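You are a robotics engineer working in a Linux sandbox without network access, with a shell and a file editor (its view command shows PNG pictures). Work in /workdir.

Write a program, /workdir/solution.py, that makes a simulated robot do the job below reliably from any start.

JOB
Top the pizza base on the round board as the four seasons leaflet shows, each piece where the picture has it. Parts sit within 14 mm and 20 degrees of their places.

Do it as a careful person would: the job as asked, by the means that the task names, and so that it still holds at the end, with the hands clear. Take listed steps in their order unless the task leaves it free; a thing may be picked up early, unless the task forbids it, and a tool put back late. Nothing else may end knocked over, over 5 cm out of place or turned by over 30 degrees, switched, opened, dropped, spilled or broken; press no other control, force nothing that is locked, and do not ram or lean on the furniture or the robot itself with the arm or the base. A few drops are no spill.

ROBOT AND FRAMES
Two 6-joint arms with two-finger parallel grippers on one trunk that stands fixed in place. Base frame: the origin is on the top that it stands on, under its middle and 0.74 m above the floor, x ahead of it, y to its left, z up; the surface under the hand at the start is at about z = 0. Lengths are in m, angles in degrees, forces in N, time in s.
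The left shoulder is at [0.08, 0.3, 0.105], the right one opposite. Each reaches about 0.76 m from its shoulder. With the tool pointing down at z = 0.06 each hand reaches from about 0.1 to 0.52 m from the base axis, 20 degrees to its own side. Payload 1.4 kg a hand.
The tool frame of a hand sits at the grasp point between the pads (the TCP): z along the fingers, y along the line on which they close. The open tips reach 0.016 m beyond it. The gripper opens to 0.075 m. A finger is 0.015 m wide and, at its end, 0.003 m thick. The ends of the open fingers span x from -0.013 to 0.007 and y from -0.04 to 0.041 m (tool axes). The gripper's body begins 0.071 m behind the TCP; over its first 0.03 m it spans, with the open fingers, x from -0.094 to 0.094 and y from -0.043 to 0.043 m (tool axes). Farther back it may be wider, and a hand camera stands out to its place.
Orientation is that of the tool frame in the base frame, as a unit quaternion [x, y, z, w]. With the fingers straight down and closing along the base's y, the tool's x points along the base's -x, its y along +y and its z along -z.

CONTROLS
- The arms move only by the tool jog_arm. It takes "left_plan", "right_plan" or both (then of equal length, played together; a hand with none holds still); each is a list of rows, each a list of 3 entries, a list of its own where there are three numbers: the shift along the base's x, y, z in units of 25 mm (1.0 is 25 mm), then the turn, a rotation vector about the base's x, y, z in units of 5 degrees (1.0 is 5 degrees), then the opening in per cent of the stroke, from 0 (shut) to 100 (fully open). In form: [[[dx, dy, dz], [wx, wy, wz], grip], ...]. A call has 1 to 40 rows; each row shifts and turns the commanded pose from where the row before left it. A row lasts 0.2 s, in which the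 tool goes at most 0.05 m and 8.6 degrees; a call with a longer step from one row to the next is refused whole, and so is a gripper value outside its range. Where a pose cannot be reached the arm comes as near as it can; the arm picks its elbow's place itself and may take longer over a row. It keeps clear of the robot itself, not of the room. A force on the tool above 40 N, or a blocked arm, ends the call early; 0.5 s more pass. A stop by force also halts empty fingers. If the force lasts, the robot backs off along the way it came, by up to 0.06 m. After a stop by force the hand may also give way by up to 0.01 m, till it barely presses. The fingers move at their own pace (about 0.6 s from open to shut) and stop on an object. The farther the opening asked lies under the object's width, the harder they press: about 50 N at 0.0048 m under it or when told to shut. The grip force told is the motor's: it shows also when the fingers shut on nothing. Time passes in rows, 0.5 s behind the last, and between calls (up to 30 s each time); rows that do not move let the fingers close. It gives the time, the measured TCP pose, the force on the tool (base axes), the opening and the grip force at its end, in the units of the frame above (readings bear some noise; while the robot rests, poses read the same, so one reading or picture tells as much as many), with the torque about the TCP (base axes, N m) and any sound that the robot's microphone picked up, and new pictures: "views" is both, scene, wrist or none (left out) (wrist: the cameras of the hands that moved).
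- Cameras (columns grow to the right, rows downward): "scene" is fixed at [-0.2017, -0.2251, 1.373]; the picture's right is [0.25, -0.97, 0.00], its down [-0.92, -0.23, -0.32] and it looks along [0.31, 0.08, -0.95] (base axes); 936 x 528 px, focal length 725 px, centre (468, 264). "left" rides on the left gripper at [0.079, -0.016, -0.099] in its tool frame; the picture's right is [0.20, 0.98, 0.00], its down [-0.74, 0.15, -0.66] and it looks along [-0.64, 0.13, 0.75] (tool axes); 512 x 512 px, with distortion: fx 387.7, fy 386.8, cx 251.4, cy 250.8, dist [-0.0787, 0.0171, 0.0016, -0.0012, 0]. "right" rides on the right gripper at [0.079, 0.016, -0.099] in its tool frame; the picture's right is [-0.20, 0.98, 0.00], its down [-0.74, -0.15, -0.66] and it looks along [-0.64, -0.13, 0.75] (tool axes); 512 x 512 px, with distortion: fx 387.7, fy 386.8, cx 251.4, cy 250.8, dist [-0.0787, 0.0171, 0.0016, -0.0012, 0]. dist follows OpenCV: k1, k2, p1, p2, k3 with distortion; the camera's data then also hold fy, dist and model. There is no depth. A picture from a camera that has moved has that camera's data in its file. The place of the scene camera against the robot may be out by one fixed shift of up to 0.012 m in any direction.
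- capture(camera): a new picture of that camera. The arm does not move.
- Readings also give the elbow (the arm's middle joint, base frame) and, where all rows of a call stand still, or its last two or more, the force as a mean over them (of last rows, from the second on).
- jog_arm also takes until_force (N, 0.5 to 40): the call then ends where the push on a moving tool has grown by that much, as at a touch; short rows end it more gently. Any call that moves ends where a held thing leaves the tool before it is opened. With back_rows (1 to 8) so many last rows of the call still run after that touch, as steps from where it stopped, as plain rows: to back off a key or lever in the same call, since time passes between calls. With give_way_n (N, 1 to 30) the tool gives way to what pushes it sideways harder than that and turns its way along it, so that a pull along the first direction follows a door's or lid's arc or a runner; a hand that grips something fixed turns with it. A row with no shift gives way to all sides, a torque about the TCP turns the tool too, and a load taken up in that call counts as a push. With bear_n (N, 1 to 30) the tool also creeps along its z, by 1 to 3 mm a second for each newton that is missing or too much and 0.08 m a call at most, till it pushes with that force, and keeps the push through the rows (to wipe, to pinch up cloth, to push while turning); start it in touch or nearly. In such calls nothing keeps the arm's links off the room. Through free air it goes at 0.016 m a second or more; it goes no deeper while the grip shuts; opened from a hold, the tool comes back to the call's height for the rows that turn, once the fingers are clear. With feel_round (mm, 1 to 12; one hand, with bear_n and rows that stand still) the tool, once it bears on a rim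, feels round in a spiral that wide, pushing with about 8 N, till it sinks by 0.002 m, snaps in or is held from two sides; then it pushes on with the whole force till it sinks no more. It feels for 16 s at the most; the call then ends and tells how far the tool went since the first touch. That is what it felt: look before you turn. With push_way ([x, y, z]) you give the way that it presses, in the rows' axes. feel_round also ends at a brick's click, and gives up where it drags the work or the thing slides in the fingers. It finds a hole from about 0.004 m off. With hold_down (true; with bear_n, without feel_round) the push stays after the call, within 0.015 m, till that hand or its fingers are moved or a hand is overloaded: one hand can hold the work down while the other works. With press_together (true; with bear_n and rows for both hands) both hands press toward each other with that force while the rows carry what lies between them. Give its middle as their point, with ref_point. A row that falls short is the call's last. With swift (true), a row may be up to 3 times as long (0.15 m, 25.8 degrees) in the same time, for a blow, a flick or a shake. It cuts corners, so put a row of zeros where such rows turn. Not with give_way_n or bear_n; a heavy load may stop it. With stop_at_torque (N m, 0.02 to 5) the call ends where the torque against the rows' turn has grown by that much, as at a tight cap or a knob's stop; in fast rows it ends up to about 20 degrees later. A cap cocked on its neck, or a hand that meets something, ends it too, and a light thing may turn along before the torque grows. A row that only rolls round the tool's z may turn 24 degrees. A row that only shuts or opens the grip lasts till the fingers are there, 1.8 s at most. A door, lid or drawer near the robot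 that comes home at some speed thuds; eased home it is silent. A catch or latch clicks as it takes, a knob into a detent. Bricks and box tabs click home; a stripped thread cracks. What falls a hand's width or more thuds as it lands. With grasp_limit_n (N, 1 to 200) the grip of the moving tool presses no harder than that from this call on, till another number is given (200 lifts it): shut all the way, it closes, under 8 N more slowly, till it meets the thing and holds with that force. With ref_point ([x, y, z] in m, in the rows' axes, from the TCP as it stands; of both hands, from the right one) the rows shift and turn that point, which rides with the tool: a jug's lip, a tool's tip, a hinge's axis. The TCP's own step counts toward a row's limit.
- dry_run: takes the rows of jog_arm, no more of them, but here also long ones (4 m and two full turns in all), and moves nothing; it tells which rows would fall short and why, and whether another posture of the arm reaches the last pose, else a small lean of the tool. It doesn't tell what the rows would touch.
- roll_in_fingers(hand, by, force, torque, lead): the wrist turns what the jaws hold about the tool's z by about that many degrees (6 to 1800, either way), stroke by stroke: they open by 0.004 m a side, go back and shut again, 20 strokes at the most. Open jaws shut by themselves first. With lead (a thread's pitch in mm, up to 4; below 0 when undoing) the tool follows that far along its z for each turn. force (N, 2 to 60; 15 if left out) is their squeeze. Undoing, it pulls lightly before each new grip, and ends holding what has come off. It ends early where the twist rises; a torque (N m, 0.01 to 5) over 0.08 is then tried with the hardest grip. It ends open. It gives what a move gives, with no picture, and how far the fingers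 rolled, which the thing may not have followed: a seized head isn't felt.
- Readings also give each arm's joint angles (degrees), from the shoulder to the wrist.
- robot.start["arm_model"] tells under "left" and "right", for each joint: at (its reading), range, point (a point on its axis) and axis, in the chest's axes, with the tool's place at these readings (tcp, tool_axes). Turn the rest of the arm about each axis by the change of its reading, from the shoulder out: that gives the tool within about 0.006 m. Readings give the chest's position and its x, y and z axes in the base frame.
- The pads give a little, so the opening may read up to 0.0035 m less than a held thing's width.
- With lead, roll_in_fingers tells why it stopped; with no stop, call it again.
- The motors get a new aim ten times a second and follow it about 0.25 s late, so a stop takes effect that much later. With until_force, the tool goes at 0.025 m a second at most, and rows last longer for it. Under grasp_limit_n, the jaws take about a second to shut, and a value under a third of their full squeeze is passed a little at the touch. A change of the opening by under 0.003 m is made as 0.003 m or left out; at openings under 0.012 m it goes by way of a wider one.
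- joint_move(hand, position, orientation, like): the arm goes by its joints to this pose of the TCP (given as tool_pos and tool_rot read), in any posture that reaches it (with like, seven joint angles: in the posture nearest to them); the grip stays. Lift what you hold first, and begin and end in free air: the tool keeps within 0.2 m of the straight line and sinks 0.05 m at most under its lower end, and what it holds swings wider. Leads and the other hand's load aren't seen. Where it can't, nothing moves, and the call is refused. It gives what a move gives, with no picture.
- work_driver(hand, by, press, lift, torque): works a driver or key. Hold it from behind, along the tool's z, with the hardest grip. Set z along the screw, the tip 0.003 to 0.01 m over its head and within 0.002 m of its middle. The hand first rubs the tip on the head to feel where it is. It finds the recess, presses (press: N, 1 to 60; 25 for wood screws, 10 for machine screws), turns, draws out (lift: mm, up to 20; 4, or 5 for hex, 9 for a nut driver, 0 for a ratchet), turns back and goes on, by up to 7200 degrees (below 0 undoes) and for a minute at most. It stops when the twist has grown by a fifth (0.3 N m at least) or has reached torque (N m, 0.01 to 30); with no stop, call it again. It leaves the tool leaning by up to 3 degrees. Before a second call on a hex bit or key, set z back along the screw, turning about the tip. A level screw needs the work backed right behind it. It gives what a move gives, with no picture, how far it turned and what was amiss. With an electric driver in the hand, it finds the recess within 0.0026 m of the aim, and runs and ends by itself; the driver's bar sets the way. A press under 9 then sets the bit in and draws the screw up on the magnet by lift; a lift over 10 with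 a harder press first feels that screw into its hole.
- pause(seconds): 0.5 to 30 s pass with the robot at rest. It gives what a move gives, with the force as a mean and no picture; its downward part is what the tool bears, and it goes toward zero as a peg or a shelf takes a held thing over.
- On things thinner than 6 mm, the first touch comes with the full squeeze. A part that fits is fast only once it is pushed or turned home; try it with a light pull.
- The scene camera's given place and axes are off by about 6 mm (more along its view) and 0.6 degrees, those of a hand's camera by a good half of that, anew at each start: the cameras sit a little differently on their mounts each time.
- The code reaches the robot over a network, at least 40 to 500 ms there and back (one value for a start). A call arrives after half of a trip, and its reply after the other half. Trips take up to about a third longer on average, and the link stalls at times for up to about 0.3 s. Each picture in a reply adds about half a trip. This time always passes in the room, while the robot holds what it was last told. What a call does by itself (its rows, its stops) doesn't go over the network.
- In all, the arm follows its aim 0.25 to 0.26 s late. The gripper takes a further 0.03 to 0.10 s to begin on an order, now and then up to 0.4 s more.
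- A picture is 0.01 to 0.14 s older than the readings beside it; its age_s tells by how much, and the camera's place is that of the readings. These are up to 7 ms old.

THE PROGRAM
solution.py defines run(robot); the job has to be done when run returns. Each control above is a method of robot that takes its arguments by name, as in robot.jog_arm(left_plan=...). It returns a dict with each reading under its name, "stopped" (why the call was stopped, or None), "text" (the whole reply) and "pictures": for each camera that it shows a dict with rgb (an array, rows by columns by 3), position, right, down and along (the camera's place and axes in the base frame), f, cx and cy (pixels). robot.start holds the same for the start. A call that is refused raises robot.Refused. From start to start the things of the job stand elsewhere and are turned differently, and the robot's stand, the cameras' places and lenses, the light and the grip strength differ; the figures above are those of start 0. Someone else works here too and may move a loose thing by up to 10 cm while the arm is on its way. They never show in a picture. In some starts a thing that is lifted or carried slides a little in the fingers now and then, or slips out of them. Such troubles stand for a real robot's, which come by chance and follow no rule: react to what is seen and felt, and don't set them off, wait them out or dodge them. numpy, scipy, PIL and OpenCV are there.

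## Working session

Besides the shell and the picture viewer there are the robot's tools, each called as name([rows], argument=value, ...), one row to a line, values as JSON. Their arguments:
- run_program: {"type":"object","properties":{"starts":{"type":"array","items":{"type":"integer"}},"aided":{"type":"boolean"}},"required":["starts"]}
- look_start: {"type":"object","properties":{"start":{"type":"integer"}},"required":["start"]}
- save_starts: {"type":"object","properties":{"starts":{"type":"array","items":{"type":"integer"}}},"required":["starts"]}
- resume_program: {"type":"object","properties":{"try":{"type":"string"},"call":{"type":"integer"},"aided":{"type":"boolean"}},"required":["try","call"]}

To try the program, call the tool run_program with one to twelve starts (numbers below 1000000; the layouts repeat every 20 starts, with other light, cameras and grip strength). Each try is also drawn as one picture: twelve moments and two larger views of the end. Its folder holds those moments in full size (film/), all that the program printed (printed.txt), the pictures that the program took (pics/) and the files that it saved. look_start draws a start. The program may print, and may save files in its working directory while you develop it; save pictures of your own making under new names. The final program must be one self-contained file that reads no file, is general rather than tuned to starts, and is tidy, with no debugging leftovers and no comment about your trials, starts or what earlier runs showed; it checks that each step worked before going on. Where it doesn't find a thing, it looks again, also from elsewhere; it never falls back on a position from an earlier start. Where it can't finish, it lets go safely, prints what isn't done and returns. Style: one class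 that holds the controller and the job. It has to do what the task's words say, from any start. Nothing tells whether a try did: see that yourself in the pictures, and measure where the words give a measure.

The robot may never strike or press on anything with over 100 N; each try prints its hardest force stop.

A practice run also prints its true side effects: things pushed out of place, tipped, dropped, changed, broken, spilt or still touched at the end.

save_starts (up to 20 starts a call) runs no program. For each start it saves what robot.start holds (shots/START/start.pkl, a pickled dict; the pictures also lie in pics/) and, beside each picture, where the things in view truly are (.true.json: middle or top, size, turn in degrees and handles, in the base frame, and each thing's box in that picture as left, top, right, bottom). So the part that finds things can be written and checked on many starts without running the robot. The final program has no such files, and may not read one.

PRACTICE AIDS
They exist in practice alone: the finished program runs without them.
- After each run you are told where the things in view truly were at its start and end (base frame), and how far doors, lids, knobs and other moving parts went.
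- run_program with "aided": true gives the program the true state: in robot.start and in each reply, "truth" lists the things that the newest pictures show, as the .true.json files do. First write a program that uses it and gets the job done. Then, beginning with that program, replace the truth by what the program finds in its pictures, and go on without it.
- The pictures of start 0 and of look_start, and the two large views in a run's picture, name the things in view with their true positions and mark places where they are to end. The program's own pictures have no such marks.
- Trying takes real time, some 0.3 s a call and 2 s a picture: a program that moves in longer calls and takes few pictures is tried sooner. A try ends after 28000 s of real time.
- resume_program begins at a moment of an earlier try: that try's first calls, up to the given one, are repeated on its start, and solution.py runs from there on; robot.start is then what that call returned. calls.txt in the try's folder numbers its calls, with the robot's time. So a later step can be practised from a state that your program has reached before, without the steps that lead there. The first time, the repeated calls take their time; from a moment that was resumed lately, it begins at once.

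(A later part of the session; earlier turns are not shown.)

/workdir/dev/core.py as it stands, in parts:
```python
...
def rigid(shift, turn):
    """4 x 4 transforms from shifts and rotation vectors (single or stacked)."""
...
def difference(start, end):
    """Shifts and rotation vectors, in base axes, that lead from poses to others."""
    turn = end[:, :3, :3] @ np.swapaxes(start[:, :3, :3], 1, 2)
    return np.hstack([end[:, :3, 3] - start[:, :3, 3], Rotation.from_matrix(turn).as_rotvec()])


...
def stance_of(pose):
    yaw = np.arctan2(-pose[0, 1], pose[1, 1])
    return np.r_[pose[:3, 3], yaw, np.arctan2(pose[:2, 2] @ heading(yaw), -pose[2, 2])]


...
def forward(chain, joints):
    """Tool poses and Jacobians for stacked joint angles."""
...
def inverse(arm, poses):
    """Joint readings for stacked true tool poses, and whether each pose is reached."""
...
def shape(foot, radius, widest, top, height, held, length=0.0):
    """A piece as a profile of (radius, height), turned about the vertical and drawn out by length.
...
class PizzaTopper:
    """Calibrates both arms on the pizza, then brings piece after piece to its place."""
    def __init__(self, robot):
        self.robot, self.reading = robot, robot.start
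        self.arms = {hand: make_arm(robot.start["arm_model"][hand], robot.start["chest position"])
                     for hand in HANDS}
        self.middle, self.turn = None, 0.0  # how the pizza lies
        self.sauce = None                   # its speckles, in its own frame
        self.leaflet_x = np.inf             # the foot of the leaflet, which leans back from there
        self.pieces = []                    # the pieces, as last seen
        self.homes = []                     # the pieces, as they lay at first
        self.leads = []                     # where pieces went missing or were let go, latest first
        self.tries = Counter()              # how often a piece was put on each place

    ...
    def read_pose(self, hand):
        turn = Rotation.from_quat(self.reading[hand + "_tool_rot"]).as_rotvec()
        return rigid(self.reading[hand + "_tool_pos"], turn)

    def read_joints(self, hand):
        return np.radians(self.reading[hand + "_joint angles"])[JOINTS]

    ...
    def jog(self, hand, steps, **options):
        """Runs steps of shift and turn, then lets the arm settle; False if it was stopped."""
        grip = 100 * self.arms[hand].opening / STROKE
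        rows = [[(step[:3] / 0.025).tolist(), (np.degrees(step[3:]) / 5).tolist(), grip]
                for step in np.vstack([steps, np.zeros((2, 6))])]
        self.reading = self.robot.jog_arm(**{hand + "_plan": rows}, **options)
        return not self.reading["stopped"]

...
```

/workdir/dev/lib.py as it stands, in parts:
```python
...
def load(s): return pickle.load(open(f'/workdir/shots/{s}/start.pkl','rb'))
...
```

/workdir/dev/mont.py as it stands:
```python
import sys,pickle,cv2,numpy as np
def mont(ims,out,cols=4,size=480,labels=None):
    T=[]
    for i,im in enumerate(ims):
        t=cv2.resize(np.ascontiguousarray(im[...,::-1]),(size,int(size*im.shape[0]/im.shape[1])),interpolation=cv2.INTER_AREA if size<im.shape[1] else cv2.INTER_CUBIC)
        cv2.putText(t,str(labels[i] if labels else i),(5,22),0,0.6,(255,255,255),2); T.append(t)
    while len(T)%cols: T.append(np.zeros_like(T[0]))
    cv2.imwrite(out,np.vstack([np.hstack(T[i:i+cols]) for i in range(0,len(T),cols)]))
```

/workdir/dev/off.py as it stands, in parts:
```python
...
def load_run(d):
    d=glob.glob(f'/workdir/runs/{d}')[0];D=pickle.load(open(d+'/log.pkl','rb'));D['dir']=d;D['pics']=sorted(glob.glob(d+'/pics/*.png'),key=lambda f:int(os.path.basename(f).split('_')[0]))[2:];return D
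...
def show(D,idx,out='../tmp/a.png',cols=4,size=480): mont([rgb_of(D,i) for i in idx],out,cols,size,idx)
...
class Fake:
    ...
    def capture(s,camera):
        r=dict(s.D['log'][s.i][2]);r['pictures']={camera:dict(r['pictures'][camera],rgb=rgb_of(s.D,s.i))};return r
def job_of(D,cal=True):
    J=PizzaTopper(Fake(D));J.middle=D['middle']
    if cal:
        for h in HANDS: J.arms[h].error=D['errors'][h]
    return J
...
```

```bash
cd /workdir/dev; cat > x.py <<'E'
from off import *
D=load_run('019_start6');J=job_of(D);L=D['log']
print(L[0][2]['arm_model']['left'])
for i in range(89,97):
    n,k,r=L[i]
    if n=='capture': print(i,'cap');continue
    J.reading=r;h='left'
    rp=stance_of(J.read_pose(h))
    print(i,'read',rp[:3]*1e3,np.degrees(rp[3:]),r['left_elbow'],'\n   ',r['text'][:700].replace('\n',' | '))
arm=J.arms['left']
for e in range(-10,60,5):
    j=np.radians([[0,60,e,90-e+60-60,90,0]])
    j=np.radians([[0,60,e,0,90,0]])
    ch=arm.chain
    # wrist point
    p=rigid(np.zeros(3),ch.axes[2]*(np.radians(e)-ch.zero[2]))
    w=p[:3,:3]@(ch.points[3]-ch.points[2])+ch.points[2]
    print(e,np.linalg.norm((w-ch.points[1])[[0,2]]))
print(np.degrees(arm.low),np.degrees(arm.high))
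E
python x.py
```

```text
{'at': [0.27, 24.58, 0.0, 77.75, 77.3, 89.72, 0.49], 'range': [[-148.0, 173.0], [-88.0, 118.0], [0.0, 0.0], [2.0, 175.0], [-88.0, 88.0], [2.0, 178.0], [-118.0, 118.0]], 'point': [[0.06, 0.3, -0.0409], [0.08, 0.2999, 0.0], [0.08, 0.2999, 0.0], [0.1898, 0.2994, 0.2401], [0.442, 0.2982, 0.2464], [0.482, 0.298, 0.1726], [0.4427, 0.298, 0.1371]], 'axis': [[0.0, 0.0, -1.0], [0.0047, 1.0, 0.0], [0.0, 0.0, 0.0], [0.0047, 1.0, 0.0], [0.0047, 1.0, 0.0], [1.0, -0.0047, 0.0064], [-0.0063, 0.0049, 1.0]], 'slides': [False, False, False, False, False, False, False], 'tcp': [0.3995, 0.2972, 0.0058], 'tool_axes': [[-1.0, -0.0038, -0.0063], [-0.0038, 1.0, -0.0049], [0.0063, -0.0049, -1.0]]}
89 read [264.7 391.1  76.9] [89.5   3.53] [0.0351, 0.2828, 0.3641] 
    t: 144.1 | left_tool_pos: [0.2647, 0.3911, 0.0769] | left_tool_rot: [-0.704, 0.708, -0.014, 0.057] | left_force: [-0.2, 0.7, -0.4] | left_mean force: [0.44, 0.04, -1.29] | left_torque: [0.03, 0.01, -0.01] | left_finger_gap: 0.0127 | left_gripper_force: 2.4 | left_joint angles: [-33.6, -11.0, 0.0, 125.2, 59.1, 89.7, 56.1] | left_elbow: [0.0351, 0.2828, 0.3641] | right_tool_pos: [0.2669, -0.3562, 0.1217] | right_tool_rot: [0.153, 0.984, -0.015, 0.085] | right_force: [1.1, 0.5, 0.3] | right_mean force: [1.13, -0.35, 0.63] | right_torque: [0.04, 0.0, 0.02] | right_finger_gap: 0.0461 | right_gripper_force: 0.0 | right_joint angles: [-15.3, -12.2, 0.0, 115.3, 67.1, 90.6, 2.4] | right_elbow: [0.0261, -0.2911, 0.363] | left joints allow
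90 read [429.5 -37.3  76.8] [-1.14 10.45] [0.239, 0.155, 0.2641] 
    t: 148.9 | left_tool_pos: [0.4295, -0.0373, 0.0768] | left_tool_rot: [0.003, 0.993, -0.077, 0.089] | left_force: [-4.8, 3.9, -2.8] | left_mean force: [-4.24, 2.96, -2.82] | left_torque: [-0.35, -0.43, 0.02] | left_finger_gap: 0.0127 | left_gripper_force: 2.7 | left_joint angles: [39.1, 52.9, 0.0, 38.5, 75.1, 89.5, 38.8] | left_elbow: [0.239, 0.155, 0.2641] | right_tool_pos: [0.2669, -0.3562, 0.1217] | right_tool_rot: [0.153, 0.984, -0.015, 0.085] | right_force: [0.5, 0.2, -0.2] | right_mean force: [0.64, -0.4, -0.02] | right_torque: [-0.01, 0.06, -0.01] | right_finger_gap: 0.0461 | right_gripper_force: 0.2 | right_joint angles: [-15.3, -12.2, 0.0, 115.3, 67.1, 90.6, 2.4] | right_elbow: [0.0261, -0.2911, 0.363] | left joints allo
91 cap
92 read [442.3 -39.7  68.2] [-1.52 11.11] [0.247, 0.1529, 0.2537] 
    t: 150.8 | left_tool_pos: [0.4423, -0.0397, 0.0682] | left_tool_rot: [0.005, 0.992, -0.086, 0.094] | left_force: [1.8, -1.5, -2.0] | left_mean force: [1.44, -1.69, -3.18] | left_torque: [-0.65, -0.88, 0.03] | left_finger_gap: 0.0127 | left_gripper_force: 3.0 | left_joint angles: [38.3, 55.5, 0.0, 35.7, 74.2, 88.9, 37.9] | left_elbow: [0.247, 0.1529, 0.2537] | right_tool_pos: [0.2669, -0.3562, 0.1217] | right_tool_rot: [0.153, 0.984, -0.015, 0.085] | right_force: [0.1, -0.2, 0.0] | right_mean force: [0.45, 0.12, 0.05] | right_torque: [0.0, -0.01, 0.02] | right_finger_gap: 0.0461 | right_gripper_force: 0.0 | right_joint angles: [-15.3, -12.2, 0.0, 115.3, 67.1, 90.6, 2.4] | right_elbow: [0.0248, -0.2908, 0.3631] | left joints allow
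93 read [444.8 -42.   70.4] [-1.63 12.19] [0.2459, 0.153, 0.256] 
    t: 151.9 | left_tool_pos: [0.4448, -0.042, 0.0704] | left_tool_rot: [0.005, 0.991, -0.088, 0.103] | left_force: [-3.4, 3.1, -1.4] | left_torque: [-0.04, -0.08, 0.02] | left_finger_gap: 0.0127 | left_gripper_force: 3.2 | left_joint angles: [38.4, 55.2, 0.0, 36.0, 73.2, 89.3, 37.9] | left_elbow: [0.2459, 0.153, 0.256] | left hand out of reach, approached as far as the arm can: row 1 (row 1: joint 4 at its end (1 is at the shoulder); short by 0.011 m and 5.0 degrees) | right_tool_pos: [0.2669, -0.3563, 0.1216] | right_tool_rot: [0.153, 0.984, -0.015, 0.085] | right_force: [-1.2, 0.3, -0.2] | right_torque: [0.05, -0.01, 0.01] | right_finger_gap: 0.0461 | right_gripper_force: 0.0 | right_joint angles: [-15.3, -12.2, 0.0, 115.3,
94 read [463.5 -58.5  67.1] [-2.25 17.05] [0.2492, 0.146, 0.244] 
    t: 153.2 | left_tool_pos: [0.4635, -0.0585, 0.0671] | left_tool_rot: [0.005, 0.985, -0.1, 0.143] | left_force: [3.8, -3.2, 0.8] | left_torque: [-0.01, -0.03, 0.01] | left_finger_gap: 0.0127 | left_gripper_force: 3.2 | left_joint angles: [39.1, 58.1, 0.0, 31.7, 70.0, 91.3, 38.3] | left_elbow: [0.2492, 0.146, 0.244] | right_tool_pos: [0.2669, -0.3563, 0.1216] | right_tool_rot: [0.153, 0.984, -0.015, 0.085] | right_force: [-0.4, -0.1, -0.3] | right_torque: [0.01, -0.01, 0.02] | right_finger_gap: 0.0461 | right_gripper_force: 0.1 | right_joint angles: [-15.3, -12.2, 0.0, 115.3, 67.1, 90.6, 2.4] | right_elbow: [0.0261, -0.2912, 0.3632] | left joints allow a turn about the tool's z of: [10.0, -80.0] | chest position: [0.0, -0.0, 0.1
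95 read [446.7 -44.1  -8.4] [0.1  4.95] [0.2769, 0.1291, 0.17] 
    t: 156.3 | left_tool_pos: [0.4467, -0.0441, -0.0084] | left_tool_rot: [-0.003, 0.998, -0.049, 0.043] | left_force: [0.7, 0.6, 10.0] | left_torque: [0.07, -0.16, 0.06] | left_finger_gap: 0.0127 | left_gripper_force: 2.2 | left_joint angles: [38.2, 75.8, 0.0, 13.2, 83.6, 88.6, 38.7] | left_elbow: [0.2769, 0.1291, 0.17] | left hand out of reach, approached as far as the arm can: row 1 (row 1: the arm can't take that pose from this posture; short by 0.006 m and 4.0 degrees) | right_tool_pos: [0.267, -0.3563, 0.1217] | right_tool_rot: [0.153, 0.984, -0.015, 0.085] | right_force: [-0.7, 0.3, -0.1] | right_torque: [-0.02, 0.0, -0.02] | right_finger_gap: 0.0461 | right_gripper_force: 0.0 | right_joint angles: [-15.3, -12.2, 0.0, 1
96 read [443.9 -42.   -4. ] [0.13 4.6 ] [0.2779, 0.1278, 0.163] 
    t: 157.1 | left_tool_pos: [0.4439, -0.042, -0.004] | left_tool_rot: [-0.003, 0.998, -0.047, 0.04] | left_force: [0.6, 0.5, -2.2] | left_torque: [0.0, 0.05, 0.02] | left_finger_gap: 0.0127 | left_gripper_force: 2.7 | left_joint angles: [38.2, 77.3, 0.0, 9.2, 86.6, 88.6, 38.7] | left_elbow: [0.2779, 0.1278, 0.163] | left hand out of reach, approached as far as the arm can: row 1 (row 1: the arm can't take that pose from this posture; short by 0.007 m and 0.0 degrees) | right_tool_pos: [0.267, -0.3563, 0.1217] | right_tool_rot: [0.153, 0.984, -0.015, 0.085] | right_force: [1.3, 0.5, -0.1] | right_torque: [0.01, 0.0, 0.0] | right_finger_gap: 0.0461 | right_gripper_force: 0.0 | right_joint angles: [-15.3, -12.2, 0.0, 115.3, 67.
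-10 0.5052476121171277
-5 0.5093998525144159
0 0.5125829308497627
5 0.514790779283417
10 0.5160191898380793
15 0.5162658222415892
20 0.5155302082747274
25 0.5138137526130738
30 0.5111197301612578
35 0.5074532798872623
40 0.5028213951738935
45 0.49723291071425196
50 0.4906984859882692
55 0.48323058536836344
[-143.99  -83.99    6.01  -83.99    6.01 -113.99] [168.99 113.99 154.95  83.99 173.99 113.99]
```

```bash
cd /workdir/dev; cat > x.py <<'E'
from off import *
import re
D=load_run('019_start6');J=job_of(D);L=D['log']
for i in (90,92,93,94,95,96,97):
    n,k,r=L[i]
    print(i,[l for l in r['text'].split('\n') if not l.startswith(('right','chest','left_','t:'))])
    print('    ',[(np.round(p[0],2).tolist(),np.round(p[1],2).tolist()) for p in k['left_plan'][-6:]])
print([t for t in L[91][2]['truth'] if 'leaf' in t['name'] or 'base' in t['name'] or 'board' in t['name']])
show(D,[83,91],cols=2,size=512)
E
python x.py; ls ../runs/019_start6 ../runs/019_start6/film; sed -n 85,100p ../runs/019_start6/calls.txt | cut -c1-200
```

```text
90 ["left joints allow a turn about the tool's z of: [160.0, -80.0]"]
     [([-0.06, -1.14, 0.01], [0.01, -0.02, -0.95]), ([-0.14, -1.16, 0.01], [0.01, -0.02, -0.95]), ([-0.23, -1.17, 0.01], [0.01, -0.02, -0.95]), ([-0.32, -1.18, 0.01], [0.01, -0.02, -0.95]), ([0.0, 0.0, 0.0], [0.0, 0.0, 0.0]), ([0.0, 0.0, 0.0], [0.0, 0.0, 0.0])]
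92 ["left joints allow a turn about the tool's z of: [0.0, -80.0]"]
     [([-0.25, 0.29, -0.17], [0.76, 0.55, 0.05]), ([-0.23, 0.3, -0.11], [0.02, 0.54, -0.0]), ([0.0, 0.0, 0.0], [0.0, 0.0, 0.0]), ([0.0, 0.0, 0.0], [0.0, 0.0, 0.0])]
93 ['left hand out of reach, approached as far as the arm can: row 1 (row 1: joint 4 at its end (1 is at the shoulder); short by 0.011 m and 5.0 degrees)', "left joints allow a turn about the tool's z of: [160.0, -80.0]", "stopped in row 2 (left hand): the force on the tool changed by as much as was asked; the commanded pose now lies on the row's line, as far along as the tool got"]
     [([-0.35, 0.22, -0.34], [0.97, 0.41, 0.08]), ([-0.32, 0.23, -0.28], [0.01, 0.4, 0.01]), ([-0.32, 0.23, -0.28], [0.01, 0.4, 0.01]), ([0.0, 0.0, 0.0], [0.0, 0.0, 0.0]), ([0.0, 0.0, 0.0], [0.0, 0.0, 0.0])]
94 ["left joints allow a turn about the tool's z of: [10.0, -80.0]", "stopped in row 2 (left hand): the force on the tool changed by as much as was asked; the commanded pose now lies on the row's line, as far along as the tool got"]
     [([-0.29, 0.18, -0.34], [1.0, 0.36, 0.08]), ([-0.26, 0.19, -0.27], [0.01, 0.35, 0.01]), ([-0.26, 0.2, -0.27], [0.01, 0.35, 0.01]), ([-0.26, 0.2, -0.27], [0.01, 0.35, 0.01]), ([0.0, 0.0, 0.0], [0.0, 0.0, 0.0]), ([0.0, 0.0, 0.0], [0.0, 0.0, 0.0])]
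95 ["left hand out of reach, approached as far as the arm can: row 1 (row 1: the arm can't take that pose from this posture; short by 0.006 m and 4.0 degrees)", "left joints allow a turn about the tool's z of: [0.0, -80.0]", 'stops so far: 1, the hardest at 74 N', 'stopped in row 2 (left hand): the force on the tool passed its limit at 74 N (the readings are from after the stop); the commanded pose is now the measured one']
     [([-0.04, -0.0, 0.35], [1.23, -0.01, 0.11]), ([-0.01, 0.01, 0.4], [0.0, -0.0, -0.0]), ([0.0, 0.0, 0.0], [0.0, 0.0, 0.0]), ([0.0, 0.0, 0.0], [0.0, 0.0, 0.0])]
96 ["left hand out of reach, approached as far as the arm can: row 1 (row 1: the arm can't take that pose from this posture; short by 0.007 m and 0.0 degrees)", "left joints allow a turn about the tool's z of: [0.0, -80.0]", 'stops so far: 1, the hardest at 74 N']
     [([-0.0, 0.01, 0.47], [0.0, -0.0, -0.0]), ([-0.0, 0.01, 0.45], [-0.0, -0.0, -0.0]), ([-0.0, 0.01, 0.45], [-0.0, -0.0, -0.0]), ([-0.0, 0.01, 0.46], [-0.0, -0.0, -0.0]), ([0.0, 0.0, 0.0], [0.0, 0.0, 0.0]), ([0.0, 0.0, 0.0], [0.0, 0.0, 0.0])]
97 ["left joints allow a turn about the tool's z of: [190.0, -50.0]", 'stops so far: 1, the hardest at 74 N']
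     [([-0.67, 0.48, 0.16], [-0.0, -0.0, 0.85]), ([-0.69, 0.42, 0.16], [-0.0, -0.0, 0.85]), ([-0.7, 0.35, 0.16], [0.0, -0.0, 0.85]), ([-0.71, 0.29, 0.16], [0.0, -0.0, 0.85]), ([0.0, 0.0, 0.0], [0.0, 0.0, 0.0]), ([0.0, 0.0, 0.0], [0.0, 0.0, 0.0])]
[]
../runs/019_start6:
calls.txt
dev.txt
film
film.png
log.pkl
pics
printed.txt
solution.py

../runs/019_start6/film:
00_0s.png
01_28s.png
02_56s.png
03_104s.png
04_131s.png
05_167s.png
06_198s.png
07_249s.png
08_309s.png
09_385s.png
10_478s.png
11_585s.png
85 138.5 s jog_arm
86 139.7 s jog_arm
87 141.0 s jog_arm
88 142.2 s jog_arm
89 144.1 s jog_arm
90 148.9 s jog_arm
91 149.0 s capture
92 150.8 s jog_arm
93 151.9 s jog_arm
94 153.2 s jog_arm
95 156.3 s jog_arm
96 157.1 s jog_arm
97 162.5 s jog_arm
98 164.5 s jog_arm
99 166.6 s jog_arm
100 167.7 s jog_arm
```

View /workdir/tmp/a.png

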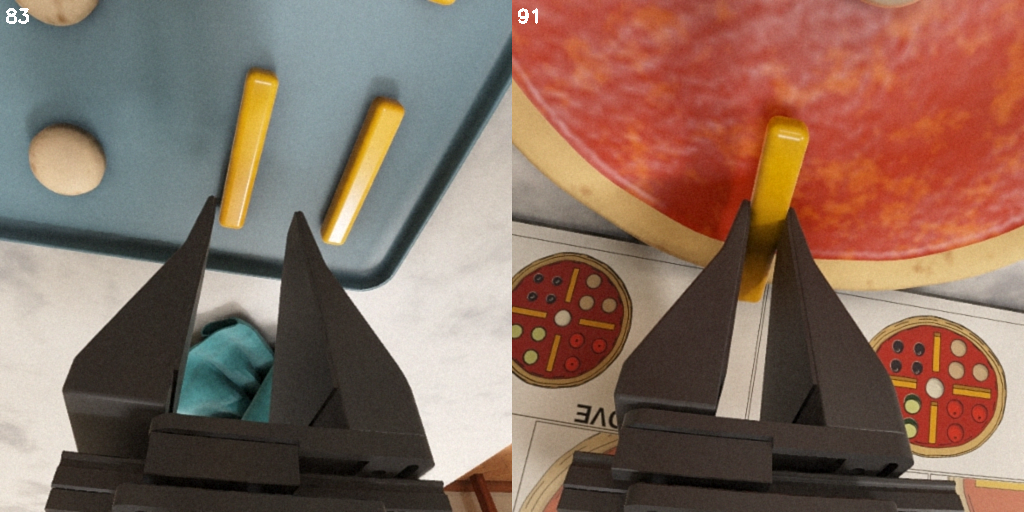

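```bash
cd /workdir/dev; cat > x.py <<'E'
from off import *
import re
R=[]
for d in sorted(glob.glob('/workdir/runs/01[4-9]*')):
    if not os.path.exists(d+'/log.pkl'): continue
    D=load_run(os.path.basename(d));L=D['log']
    if 'arm_model' not in L[0][2]: continue
    J=job_of(D);prev=L[0][2]
    for i,(n,k,r) in enumerate(L):
        if n!='jog_arm': continue
        h='left' if 'left_plan' in k else 'right';P=k[h+'_plan']
        J.reading=prev;p=J.read_pose(h).copy()
        for row in P:
            p[:3,3]+=np.array(row[0])*.025;p[:3,:3]=Rotation.from_rotvec(np.radians(row[1])*5).as_matrix()@p[:3,:3]
        J.reading=r;e=difference(p[None],J.read_pose(h)[None])[0]
        arm=J.arms[h];sv=arm.error;arm.error=0*sv;lo=arm.low;arm.low=lo-.07;jj,ok=inverse(arm,p[None]);arm.error=sv;arm.low=lo
        note=[l for l in r['text'].split('\n') if 'out of reach' in l]
        if not r['stopped']: R.append((np.degrees(jj[0,2]),np.linalg.norm(e[:3])*1e3,np.degrees(np.linalg.norm(e[3:])),np.degrees(jj[0,3]),len(note)))
        if note or np.degrees(jj[0,2])<42: print(d[-11:],i,h,np.degrees(jj[0]).round(),ok,r[h+'_joint angles'][3],round(np.linalg.norm(e[:3])*1e3,1),note and note[0][58:170])
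        prev=r
R=np.array(R)
for a,b in zip([0,30,40,45,50,55,60,70,90,120,140],[30,40,45,50,55,60,70,90,120,140,180]):
    m=(R[:,0]>=a)&(R[:,0]<b)
    if m.any(): print(a,b,m.sum(),np.percentile(R[m,1],[50,90,100]),np.percentile(R[m,2],[50,90,100]))
E
python x.py | tail -70
```

```text
/017_start6 105 right [-10. -15. 139.  55.  91.   3.] [ True] 134.2 26.2  row 1 (row 1: the arm would meet the robot's body; short by 0.008 m and 0.0 degrees)
/017_start6 106 right [-10. -14. 140.  54.  91.   3.] [ True] 134.2 30.1  row 1 (row 1: the arm would meet the robot's body; short by 0.015 m and 0.0 degrees)
/017_start6 107 right [-10. -14. 140.  54.  91.   3.] [ True] 134.2 30.1  row 1 (row 1: the arm would meet the robot's body; short by 0.015 m and 0.0 degrees)
/017_start6 108 right [-10. -14. 140.  54.  91.   3.] [ True] 134.2 30.1  row 1 (row 1: the arm would meet the robot's body; short by 0.016 m and 0.0 degrees)
/017_start6 113 right [-10. -15. 139.  55.  91.   3.] [ True] 134.9 23.5  row 1 (row 1: the arm would meet the robot's body; short by 0.006 m and 0.0 degrees)
/017_start6 114 right [-10. -14. 140.  54.  91.   3.] [ True] 135.0 27.5  row 1 (row 1: the arm would meet the robot's body; short by 0.026 m and 0.0 degrees)
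/017_start6 115 right [-10. -14. 140.  54.  91.   3.] [ True] 135.0 27.4  row 1 (row 1: the arm would meet the robot's body; short by 0.029 m and 0.0 degrees)
/017_start6 116 right [-10. -14. 140.  54.  91.   3.] [ True] 135.0 27.4  row 1 (row 1: the arm would meet the robot's body; short by 0.029 m and 0.0 degrees)
/017_start6 121 right [-10. -15. 139.  55.  91.   3.] [ True] 134.5 28.0  row 1 (row 1: the arm would meet the robot's body; short by 0.011 m and 0.0 degrees)
/017_start6 122 right [-10. -14. 140.  54.  91.   3.] [ True] 134.5 32.1  row 1 (row 1: the arm would meet the robot's body; short by 0.016 m and 0.0 degrees)
/017_start6 123 right [-10. -14. 140.  54.  91.   3.] [ True] 134.5 32.1  row 1 (row 1: the arm would meet the robot's body; short by 0.016 m and 0.0 degrees)
/017_start6 124 right [-10. -14. 140.  54.  91.   3.] [ True] 134.5 32.1  row 1 (row 1: the arm would meet the robot's body; short by 0.016 m and 0.0 degrees)
/017_start6 129 right [-10. -15. 139.  55.  91.   3.] [ True] 134.6 25.8  row 1 (row 1: the arm would meet the robot's body; short by 0.008 m and 0.0 degrees)
/017_start6 130 right [-10. -14. 140.  54.  91.   3.] [ True] 134.6 29.8  row 1 (row 1: the arm would meet the robot's body; short by 0.029 m and 0.0 degrees)
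/017_start6 131 right [-10. -14. 140.  54.  91.   3.] [ True] 134.6 29.7  row 1 (row 1: the arm would meet the robot's body; short by 0.031 m and 0.0 degrees)
/017_start6 132 right [-10. -14. 140.  54.  91.   3.] [ True] 134.6 29.7  row 1 (row 1: the arm would meet the robot's body; short by 0.029 m and 0.0 degrees)
/017_start6 137 right [-10. -15. 139.  55.  91.   3.] [ True] 134.5 25.8  row 1 (row 1: the arm would meet the robot's body; short by 0.008 m and 0.0 degrees)
/017_start6 138 right [-10. -14. 140.  54.  91.   3.] [ True] 134.5 29.8  row 1 (row 1: the arm would meet the robot's body; short by 0.03 m and 0.0 degrees)
/017_start6 139 right [-10. -14. 140.  54.  91.   3.] [ True] 134.5 29.7  row 1 (row 1: the arm would meet the robot's body; short by 0.029 m and 0.0 degrees)
/017_start6 140 right [-10. -14. 140.  54.  91.   3.] [ True] 134.5 29.7  row 1 (row 1: the arm would meet the robot's body; short by 0.031 m and 0.0 degrees)
/017_start6 144 right [-10. -17. 135.  62.  91.   3.] [ True] 134.2 4.6  row 2 (row 2: the arm would meet the robot's body; short by 0.004 m and 0.0 degrees)
/017_start6 145 right [-10. -15. 139.  55.  91.   3.] [ True] 134.5 26.8  row 1 (row 1: the arm would meet the robot's body; short by 0.008 m and 0.0 degrees)
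/017_start6 146 right [-10. -14. 140.  54.  91.   3.] [ True] 134.5 30.8  row 1 (row 1: the arm would meet the robot's body; short by 0.014 m and 0.0 degrees)
/017_start6 147 right [-10. -14. 140.  54.  91.   3.] [ True] 134.5 30.7  row 1 (row 1: the arm would meet the robot's body; short by 0.017 m and 0.0 degrees)
/017_start6 148 right [-10. -14. 140.  54.  91.   3.] [ True] 134.5 30.7  row 1 (row 1: the arm would meet the robot's body; short by 0.016 m and 0.0 degrees)
/017_start7 14 right [ 35. -40. 138.  54.  90.   0.] [ True] 137.1 13.4  row 4 (row 4: the arm would meet the robot's body; short by 0.009 m and 0.0 degrees)
/017_start7 32 right [-35. -32. 135.  62.  90.   0.] [ True] 132.9 8.0  row 4 (row 4: the arm would meet the robot's body; short by 0.006 m and 1.0 degrees)
/017_start7 61 left [ 30. -35. 136.  64.  90.  -0.] [ True] 133.0 14.4 row 5 (row 5: the arm would meet the robot's body; short by 0.015 m and 5.0 degrees)
/017_start7 83 right [ 63.  56.  33.  81.  82. -21.] [ True] 32.8 2.7 []
/017_start7 85 right [ 63.  54.  42.  74.  82. -21.] [ True] 42.9 3.8 []
/017_start7 91 right [ 63.  57.  32.  82.  82. -21.] [ True] 32.6 0.6 []
/017_start7 102 right [ 70.  55.  36.  84.  85. -15.] [ True] 36.0 4.5 []
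/017_start7 110 right [ 70.  56.  34.  84.  85. -15.] [False] 35.0 0.7 []
/017_start7 161 left [47. 55. 34. 81. 88. -2.] [ True] 35.2 1.5 []
/017_start7 163 left [47. 55. 36. 80. 88. -2.] [ True] 33.1 4.7 []
/017_start7 167 left [47. 56. 33. 82. 88. -2.] [ True] 32.2 0.5 []
/017_start7 180 left [ 45.  58.  30.  79. 103.  43.] [ True] 29.1 3.7 []
/017_start7 182 left [ 44.  56.  34.  76. 103.  43.] [ True] 34.0 1.6 []
/017_start7 186 left [ 45.  58.  29.  80. 103.  43.] [ True] 28.6 2.8 []
/019_start1 92 left [38. 51. 42. 80. 91. 38.] [ True] 40.9 1.8 []
/019_start1 98 left [38. 52. 40. 81. 92. 38.] [ True] 40.4 1.1 []
/019_start1 111 left [ 56.  54.  36.  83.  85. -35.] [ True] 34.7 2.6 []
/019_start1 113 left [ 56.  53.  39.  80.  85. -34.] [ True] 40.0 3.5 []
/019_start1 117 left [ 55.  54.  36.  83.  85. -34.] [ True] 34.7 4.7 []
/019_start3 210 left [38. 51. 42. 81. 95. 36.] [ True] 42.2 0.5 []
/019_start6 90 left [39. 53. 38. 82. 89. 38.] [ True] 38.5 28.2 []
/019_start6 92 left [38. 58. 31. 84. 89. 38.] [False] 35.7 30.1 []
/019_start6 93 left [38. 55. 41. 77. 89. 38.] [ True] 36.0 41.3 row 1 (row 1: joint 4 at its end (1 is at the shoulder); short by 0.011 m and 5.0 degrees)
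/019_start6 95 left [41. 55. 34. 73. 96. 39.] [False] 13.2 96.6 row 1 (row 1: the arm can't take that pose from this posture; short by 0.006 m and 4.0 degrees)
/019_start6 96 left [38. 57. 31. 77. 89. 39.] [False] 9.2 87.0 row 1 (row 1: the arm can't take that pose from this posture; short by 0.007 m and 0.0 degrees)
/019_start6 140 left [ 57.  51.  41.  77.  86. -33.] [ True] 41.1 1.0 []
/019_start6 147 left [ 57.  51.  40.  77.  86. -33.] [ True] 41.6 2.0 []
/019_start9 81 right [ 65.  52.  38.  75.  84. -21.] [ True] 38.5 1.4 []
/019_start9 91 right [ 65.  53.  37.  76.  83. -22.] [ True] 36.1 2.6 []
/019_start9 100 right [ 72.  53.  37.  80.  87. -15.] [ True] 36.9 2.7 []
/019_start9 110 right [ 72.  54.  35.  81.  87. -15.] [ True] 35.5 1.8 []
/019_start9 184 left [44. 56. 33. 76. 99. 26.] [ True] 33.2 3.5 []
/019_start9 186 left [43. 55. 37. 73. 99. 26.] [ True] 35.4 0.9 []
/019_start9 190 left [43. 56. 33. 76. 99. 26.] [ True] 32.6 2.9 []
0 30 5 [2.67 3.38 3.74] [0.63 0.76 0.81]
30 40 32 [ 2.6   4.73 86.98] [0.39 0.75 7.81]
40 45 25 [1.68 3.96 6.23] [0.42 0.83 0.99]
45 50 54 [ 1.43  3.15 11.32] [0.31 0.77 2.62]
50 55 78 [1.41 2.93 5.16] [0.32 0.65 0.72]
55 60 87 [1.26 2.46 3.87] [0.27 0.5  0.82]
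60 70 144 [1.33 2.77 4.76] [0.28 0.6  1.19]
70 90 402 [ 1.51  3.06 12.41] [0.27 0.64 2.68]
90 120 884 [1.5  3.32 7.08] [0.32 0.8  1.36]
120 140 419 [ 1.72 27.13 34.47] [0.3  0.71 9.96]
140 180 94 [ 0.79 30.78 32.43] [0.27 0.51 0.69]
```

```bash
cd /workdir; cat > solution.py <<'E'
import numpy as np
def run(robot):
    def p(r,tag): print(tag,r['t'],r['left_tool_pos'],r['left_joint angles'],r['left_force'],r['left_torque'],[l for l in r['text'].split('\n') if 'reach' in l or 'stop' in l])
    p(robot.start,'start')
    robot.capture(camera='scene')
    p(robot.pause(seconds=1),'pause')
    p(robot.pause(seconds=1),'pause')
    z=[[0,0,0],[0,0,0],17]
    g=100*0.0104/0.075
    for k in range(4):
        p(robot.jog_arm(left_plan=[[[0,0,.4],[0,0,0],g],[[0,0,0],[0,0,0],g],[[0,0,0],[0,0,0],g]]),'up')
    robot.capture(camera='scene')
E
python -c "
import pickle
D=pickle.load(open('runs/019_start6/log.pkl','rb'));print(D['log'][90][1]['left_plan'][0])"
```

```text
[[0.6978519631961722, -0.36274890193101594, -0.009707537829589663], [0.0010110977943032502, 0.05701881014179196, -0.9464784820163443], 16.933333333333334]
```

resume_program(try="019_start6", call=90)

```text
start 6: the program ran to its end; ended at 156 s after 8 calls; force stops 0; side effects: none; picture: runs/020_start6/film.png
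truly, at the start (base frame, m): mozzarella ball middle [0.205, -0.326, 0.017], turned -93.0 degrees; yellow pepper strip middle [0.21, 0.373, 0.01], turned -90.0 degrees; yellow pepper strip middle [0.21, 0.257, 0.01], turned -90.0 degrees; yellow pepper strip middle [0.265, 0.373, 0.01], turned -90.0 degrees; yellow pepper strip middle [0.265, 0.257, 0.01], turned -90.0 degrees; tomato half middle [0.425, 0.39, 0.014], turned -90.0 degrees; tomato half middle [0.425, 0.315, 0.014], turned -90.0 degrees; tomato half middle [0.425, 0.24, 0.014], turned -90.0 degrees; courgette round middle [0.399, -0.26, 0.012], turned -93.0 degrees; courgette round middle [0.395, -0.335, 0.012], turned -93.0 degrees; courgette round middle [0.391, -0.41, 0.012], turned -93.0 degrees; mushroom cap middle [0.345, 0.39, 0.013], turned -90.0 degrees; mushroom cap middle [0.345, 0.315, 0.013], turned -90.0 degrees; mushroom cap middle [0.345, 0.24, 0.013], turned -90.0 degrees; black olive middle [0.299, -0.243, 0.015], turned -93.0 degrees; black olive middle [0.296, -0.301, 0.015], turned -93.0 degrees
truly, at the end (base frame, m): mozzarella ball middle [0.341, 0.001, 0.031], turned -94.0 degrees; yellow pepper strip middle [0.21, 0.373, 0.01], turned -90.0 degrees; yellow pepper strip middle [0.21, 0.257, 0.01], turned -90.0 degrees; yellow pepper strip middle [0.438, -0.019, 0.029], turned 180.0 degrees; yellow pepper strip middle [0.265, 0.257, 0.01], turned -90.0 degrees; tomato half middle [0.425, 0.39, 0.014], turned -90.0 degrees; tomato half middle [0.425, 0.315, 0.014], turned -90.0 degrees; tomato half middle [0.425, 0.24, 0.014], turned -90.0 degrees; courgette round middle [0.399, -0.26, 0.012], turned -93.0 degrees; courgette round middle [0.395, -0.335, 0.012], turned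 -93.0 degrees; courgette round middle [0.391, -0.41, 0.012], turned -93.0 degrees; mushroom cap middle [0.345, 0.39, 0.013], turned -90.0 degrees; mushroom cap middle [0.345, 0.315, 0.013], turned -90.0 degrees; mushroom cap middle [0.345, 0.24, 0.013], turned -90.0 degrees; black olive middle [0.299, -0.243, 0.015], turned -93.0 degrees; black olive middle [0.296, -0.301, 0.015], turned -93.0 degrees
start 148.9 [0.4296, -0.0371, 0.0769] [39.1, 52.9, 0.0, 38.5, 75.1, 89.5, 38.8] [-4.2, 4.1, -3.3] [-0.33, -0.42, -0.02] []
pause 150.6 [0.4306, -0.0375, 0.0777] [39.0, 52.9, 0.0, 38.3, 75.1, 89.5, 38.8] [-5.1, 4.5, -3.7] [-0.37, -0.41, 0.03] []
pause 152.2 [0.4307, -0.0375, 0.0777] [39.0, 52.9, 0.0, 38.2, 75.1, 89.5, 38.8] [-5.0, 3.7, -3.8] [-0.42, -0.41, -0.01] []
up 153.4 [0.4592, -0.0586, 0.0879] [38.9, 56.3, 0.0, 30.7, 71.8, 89.6, 38.4] [1.1, -1.4, -4.6] [-0.8, -1.0, -0.01] []
up 154.2 [0.4646, -0.0636, 0.0992] [38.9, 55.8, 0.0, 29.6, 70.7, 89.5, 38.4] [-15.6, 12.7, -12.1] [-0.94, -1.13, 0.0] ['left hand out of reach, approached as far as the arm can: row 1 (row 1: joint 4 at its end (1 is at the shoulder); short by 0.006 m and 0.0 degrees)']
up 154.9 [0.4587, -0.0597, 0.1015] [39.0, 55.1, 0.0, 30.2, 72.1, 89.5, 38.4] [1.7, -2.1, -3.5] [-0.77, -0.96, -0.06] ['left hand out of reach, approached as far as the arm can: row 1 (row 1: joint 4 at its end (1 is at the shoulder); short by 0.007 m and 0.0 degrees)']
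up 155.9 [0.4567, -0.0568, 0.1043] [38.9, 54.3, 0.0, 30.8, 72.6, 89.5, 38.4] [2.3, -1.0, -4.2] [-0.77, -0.98, 0.03] ['left hand out of reach, approached as far as the arm can: row 1 (row 1: joint 4 at its end (1 is at the shoulder); short by 0.006 m and 0.0 degrees)']
```

```bash
cd /workdir; ls runs/020_start6/pics runs/020_start6/film; python -c "
import cv2,glob,numpy as np
f=sorted(glob.glob('runs/020_start6/pics/*scene.png'));print(f)
ims=[cv2.imread(x)[100:420,250:700] for x in f[-2:]]
cv2.imwrite('tmp/a.png',cv2.resize(np.hstack(ims),None,fx=1.6,fy=1.6,interpolation=cv2.INTER_CUBIC))"
```

```text
runs/020_start6/film:
00_0s.png
01_14s.png
02_28s.png
03_43s.png
04_56s.png
05_70s.png
06_97s.png
07_110s.png
08_124s.png
09_138s.png
10_149s.png
11_156s.png

runs/020_start6/pics:
110_scene.json
110_scene.png
117_scene.json
117_scene.png
['runs/020_start6/pics/110_scene.png', 'runs/020_start6/pics/117_scene.png']
```

View /workdir/runs/020_start6/film.png

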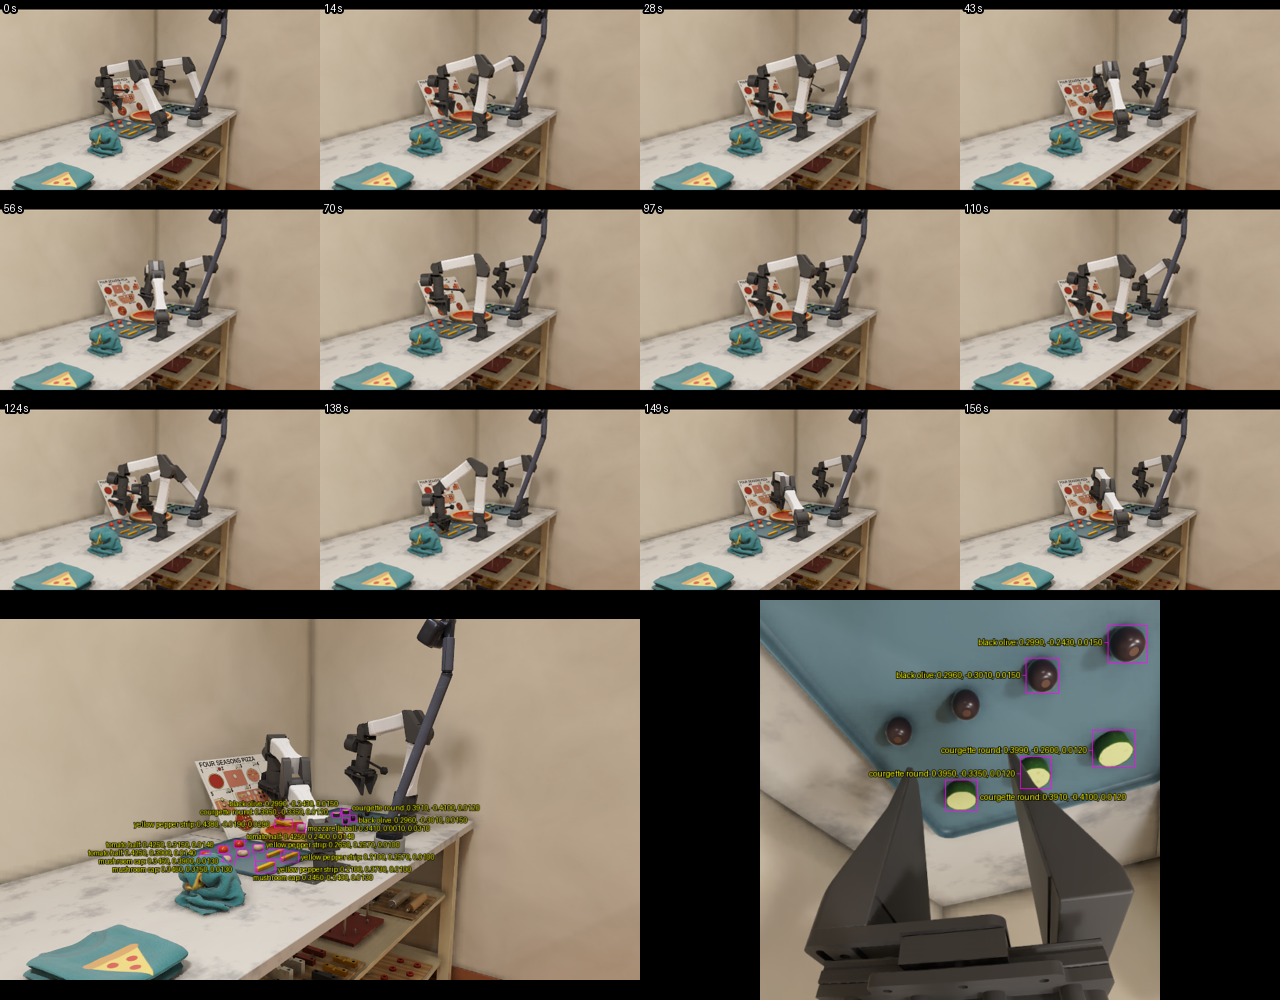

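View /workdir/tmp/a.png

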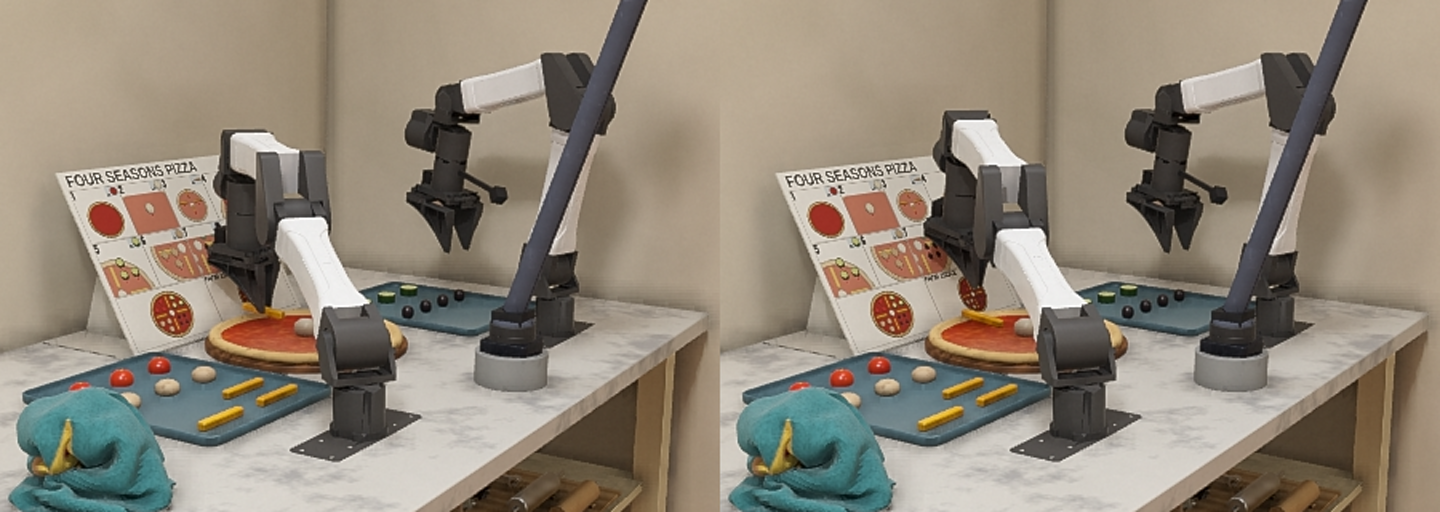

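```bash
cd /workdir; python -c "
import cv2,glob,numpy as np
a=cv2.imread('runs/020_start6/film/10_149s.png');print(a.shape)
h,w=a.shape[:2]
cv2.imwrite('tmp/b.png',cv2.resize(a[int(.25*h):int(.75*h),int(.25*w):int(.65*w)],None,fx=3,fy=3,interpolation=cv2.INTER_CUBIC))"
```

```text
(400, 640, 3)
```

```bash
cd /workdir; cat > solution.py <<'E'
import sys,pickle
sys.path.insert(0,'/workdir/dev')
from core import *
np.set_printoptions(linewidth=200,suppress=True,precision=1)
def run(robot):
    D=pickle.load(open('/workdir/runs/019_start6/log.pkl','rb'))
    class R:
        start=D['log'][0][2]
        def __getattr__(s,n): return getattr(robot,n)
    J=PizzaTopper(R());J.reading=robot.start;h='left';arm=J.arms[h]
    def p(tag):
        r=J.reading;print(tag,r['left_joint angles'],r['left_force'],r['left_torque'],[l[50:] for l in r['text'].split('\n') if 'reach' in l or 'stop' in l])
    def goj(j):
        P=forward(arm.chain,np.radians([j]))[0][0]
        j0=J.read_joints(h);n=int(np.abs(np.radians(j)-j0).max()/np.radians(3))+1
        poses=forward(arm.chain,j0+np.linspace(0,1,n+1)[1:,None]*(np.radians(j)-j0))[0]
        steps=difference(np.concatenate([goj.last[None],poses[:-1]]),poses);goj.last=poses[-1]
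        for f in range(0,len(steps),38): J.jog(h,steps[f:f+38])
        p(j)
    goj.last=J.read_pose(h)
    goj([0,10,80,70,90,0])
    for roll in (0,38):
        for w in (72,76,80,84,76): goj([0,20,70,w,90,roll])
    for e in (60,50,44,38,34):
        for w in (72,78,82,72): goj([0,35,e,w,90,38])
E
```

```text
(no output)
```

resume_program(try="019_start6", call=81)

```text
start 6: the program crashed; ended at 181 s after 31 calls; force stops 0; side effects: none; picture: runs/021_start6/film.png
truly, at the start (base frame, m): mozzarella ball middle [0.205, -0.326, 0.017], turned -93.0 degrees; yellow pepper strip middle [0.21, 0.373, 0.01], turned -90.0 degrees; yellow pepper strip middle [0.21, 0.257, 0.01], turned -90.0 degrees; yellow pepper strip middle [0.265, 0.373, 0.01], turned -90.0 degrees; yellow pepper strip middle [0.265, 0.257, 0.01], turned -90.0 degrees; tomato half middle [0.425, 0.39, 0.014], turned -90.0 degrees; tomato half middle [0.425, 0.315, 0.014], turned -90.0 degrees; tomato half middle [0.425, 0.24, 0.014], turned -90.0 degrees; courgette round middle [0.399, -0.26, 0.012], turned -93.0 degrees; courgette round middle [0.395, -0.335, 0.012], turned -93.0 degrees; courgette round middle [0.391, -0.41, 0.012], turned -93.0 degrees; mushroom cap middle [0.345, 0.39, 0.013], turned -90.0 degrees; mushroom cap middle [0.345, 0.315, 0.013], turned -90.0 degrees; mushroom cap middle [0.345, 0.24, 0.013], turned -90.0 degrees; black olive middle [0.299, -0.243, 0.015], turned -93.0 degrees; black olive middle [0.296, -0.301, 0.015], turned -93.0 degrees
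truly, at the end (base frame, m): yellow pepper strip middle [0.21, 0.373, 0.01], turned -90.0 degrees; yellow pepper strip middle [0.21, 0.257, 0.01], turned -90.0 degrees; yellow pepper strip middle [0.265, 0.373, 0.01], turned -90.0 degrees; yellow pepper strip middle [0.265, 0.257, 0.01], turned -90.0 degrees; tomato half middle [0.425, 0.39, 0.014], turned -90.0 degrees; tomato half middle [0.425, 0.315, 0.014], turned -90.0 degrees; tomato half middle [0.425, 0.24, 0.014], turned -90.0 degrees; courgette round middle [0.399, -0.26, 0.012], turned -93.0 degrees; courgette round middle [0.395, -0.335, 0.012], turned -93.0 degrees; courgette round middle [0.391, -0.41, 0.012], turned -93.0 degrees; mushroom cap middle [0.345, 0.39, 0.013], turned -90.0 degrees; mushroom cap middle [0.345, 0.315, 0.013], turned -90.0 degrees; mushroom cap middle [0.345, 0.24, 0.013], turned -90.0 degrees; black olive middle [0.299, -0.243, 0.015], turned -93.0 degrees; black olive middle [0.296, -0.301, 0.015], turned -93.0 degrees; black olive middle [0.293, -0.359, 0.015], turned -93.0 degrees
 [-0.01, 0.01, 0.01] []
[0, 35, 50, 78, 90, 38] [0.1, 35.0, 0.0, 49.6, 78.0, 90.0, 37.9] [-4.2, 0.2, -1.7] [-0.02, 0.0, -0.07] []
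[0, 35, 50, 82, 90, 38] [0.0, 35.2, 0.0, 49.5, 78.9, 89.9, 38.0] [-4.4, -0.2, -3.5] [0.0, -0.28, -0.01] []
[0, 35, 50, 72, 90, 38] [-0.1, 34.8, 0.0, 50.6, 72.1, 89.9, 38.0] [-2.7, 0.1, -1.7] [0.01, 0.01, -0.01] []
[0, 35, 44, 72, 90, 38] [0.1, 34.8, 0.0, 45.2, 71.2, 89.9, 38.0] [4.5, 0.6, 1.2] [0.01, 0.04, 0.01] []
[0, 35, 44, 78, 90, 38] [-0.1, 34.9, 0.0, 44.8, 77.4, 89.9, 38.0] [3.6, 0.4, 1.7] [-0.01, 0.02, 0.05] []
[0, 35, 44, 82, 90, 38] [-0.1, 34.4, 0.0, 45.4, 78.4, 89.9, 38.0] [3.4, -0.1, 1.3] [0.0, -0.25, 0.0] []
[0, 35, 44, 72, 90, 38] [-0.2, 34.9, 0.0, 44.1, 72.1, 89.7, 38.0] [-0.8, -0.6, 0.8] [0.0, 0.04, 0.02] []
[0, 35, 38, 72, 90, 38] [0.0, 34.7, 0.0, 39.3, 71.3, 90.0, 38.0] [4.7, -0.1, 2.7] [0.01, 0.0, 0.0] []
[0, 35, 38, 78, 90, 38] [-0.1, 35.1, 0.0, 38.6, 76.9, 90.0, 38.0] [3.9, 0.3, 1.4] [0.01, -0.06, 0.0] []
[0, 35, 38, 82, 90, 38] [-0.1, 35.6, 0.0, 37.0, 76.9, 90.1, 38.0] [1.7, 0.2, 0.0] [-0.02, -0.47, -0.01] []
[0, 35, 38, 72, 90, 38] [0.1, 35.1, 0.0, 37.7, 72.2, 89.9, 38.1] [-3.4, 0.0, -2.6] [0.03, -0.02, -0.04] []
[0, 35, 34, 72, 90, 38] [0.0, 35.5, 0.0, 32.9, 72.3, 89.9, 38.1] [-4.1, -0.1, -2.1] [-0.01, -0.02, 0.03] []
[0, 35, 34, 78, 90, 38] [-0.2, 35.7, 0.0, 32.9, 75.4, 89.9, 38.0] [2.9, -0.9, 1.1] [0.01, -0.26, 0.04] []
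[0, 35, 34, 82, 90, 38] [-0.2, 36.0, 0.0, 31.9, 75.3, 90.0, 38.0] [-5.3, 0.1, -5.0] [0.0, -0.63, -0.02] []
Traceback (most recent call last):
  File "solution.py", line 25, in run
    for w in (72,78,82,72): goj([0,35,e,w,90,38])
                            ~~~^^^^^^^^^^^^^^^^^^
  File "solution.py", line 18, in goj
    for f in range(0,len(steps),38): J.jog(h,steps[f:f+38])
                                     ~~~~~^^^^^^^^^^^^^^^^^
  File "/workdir/dev/core.py", line 634, in jog
    self.reading = self.robot.jog_arm(**{hand + "_plan": rows}, **options)
                   ~~~~~~~~~~~~~~~~~~^^^^^^^^^^^^^^^^^^^^^^^^^^^^^^^^^^^^^
Refused: row 1 steps farther than a row can; nothing moved
```

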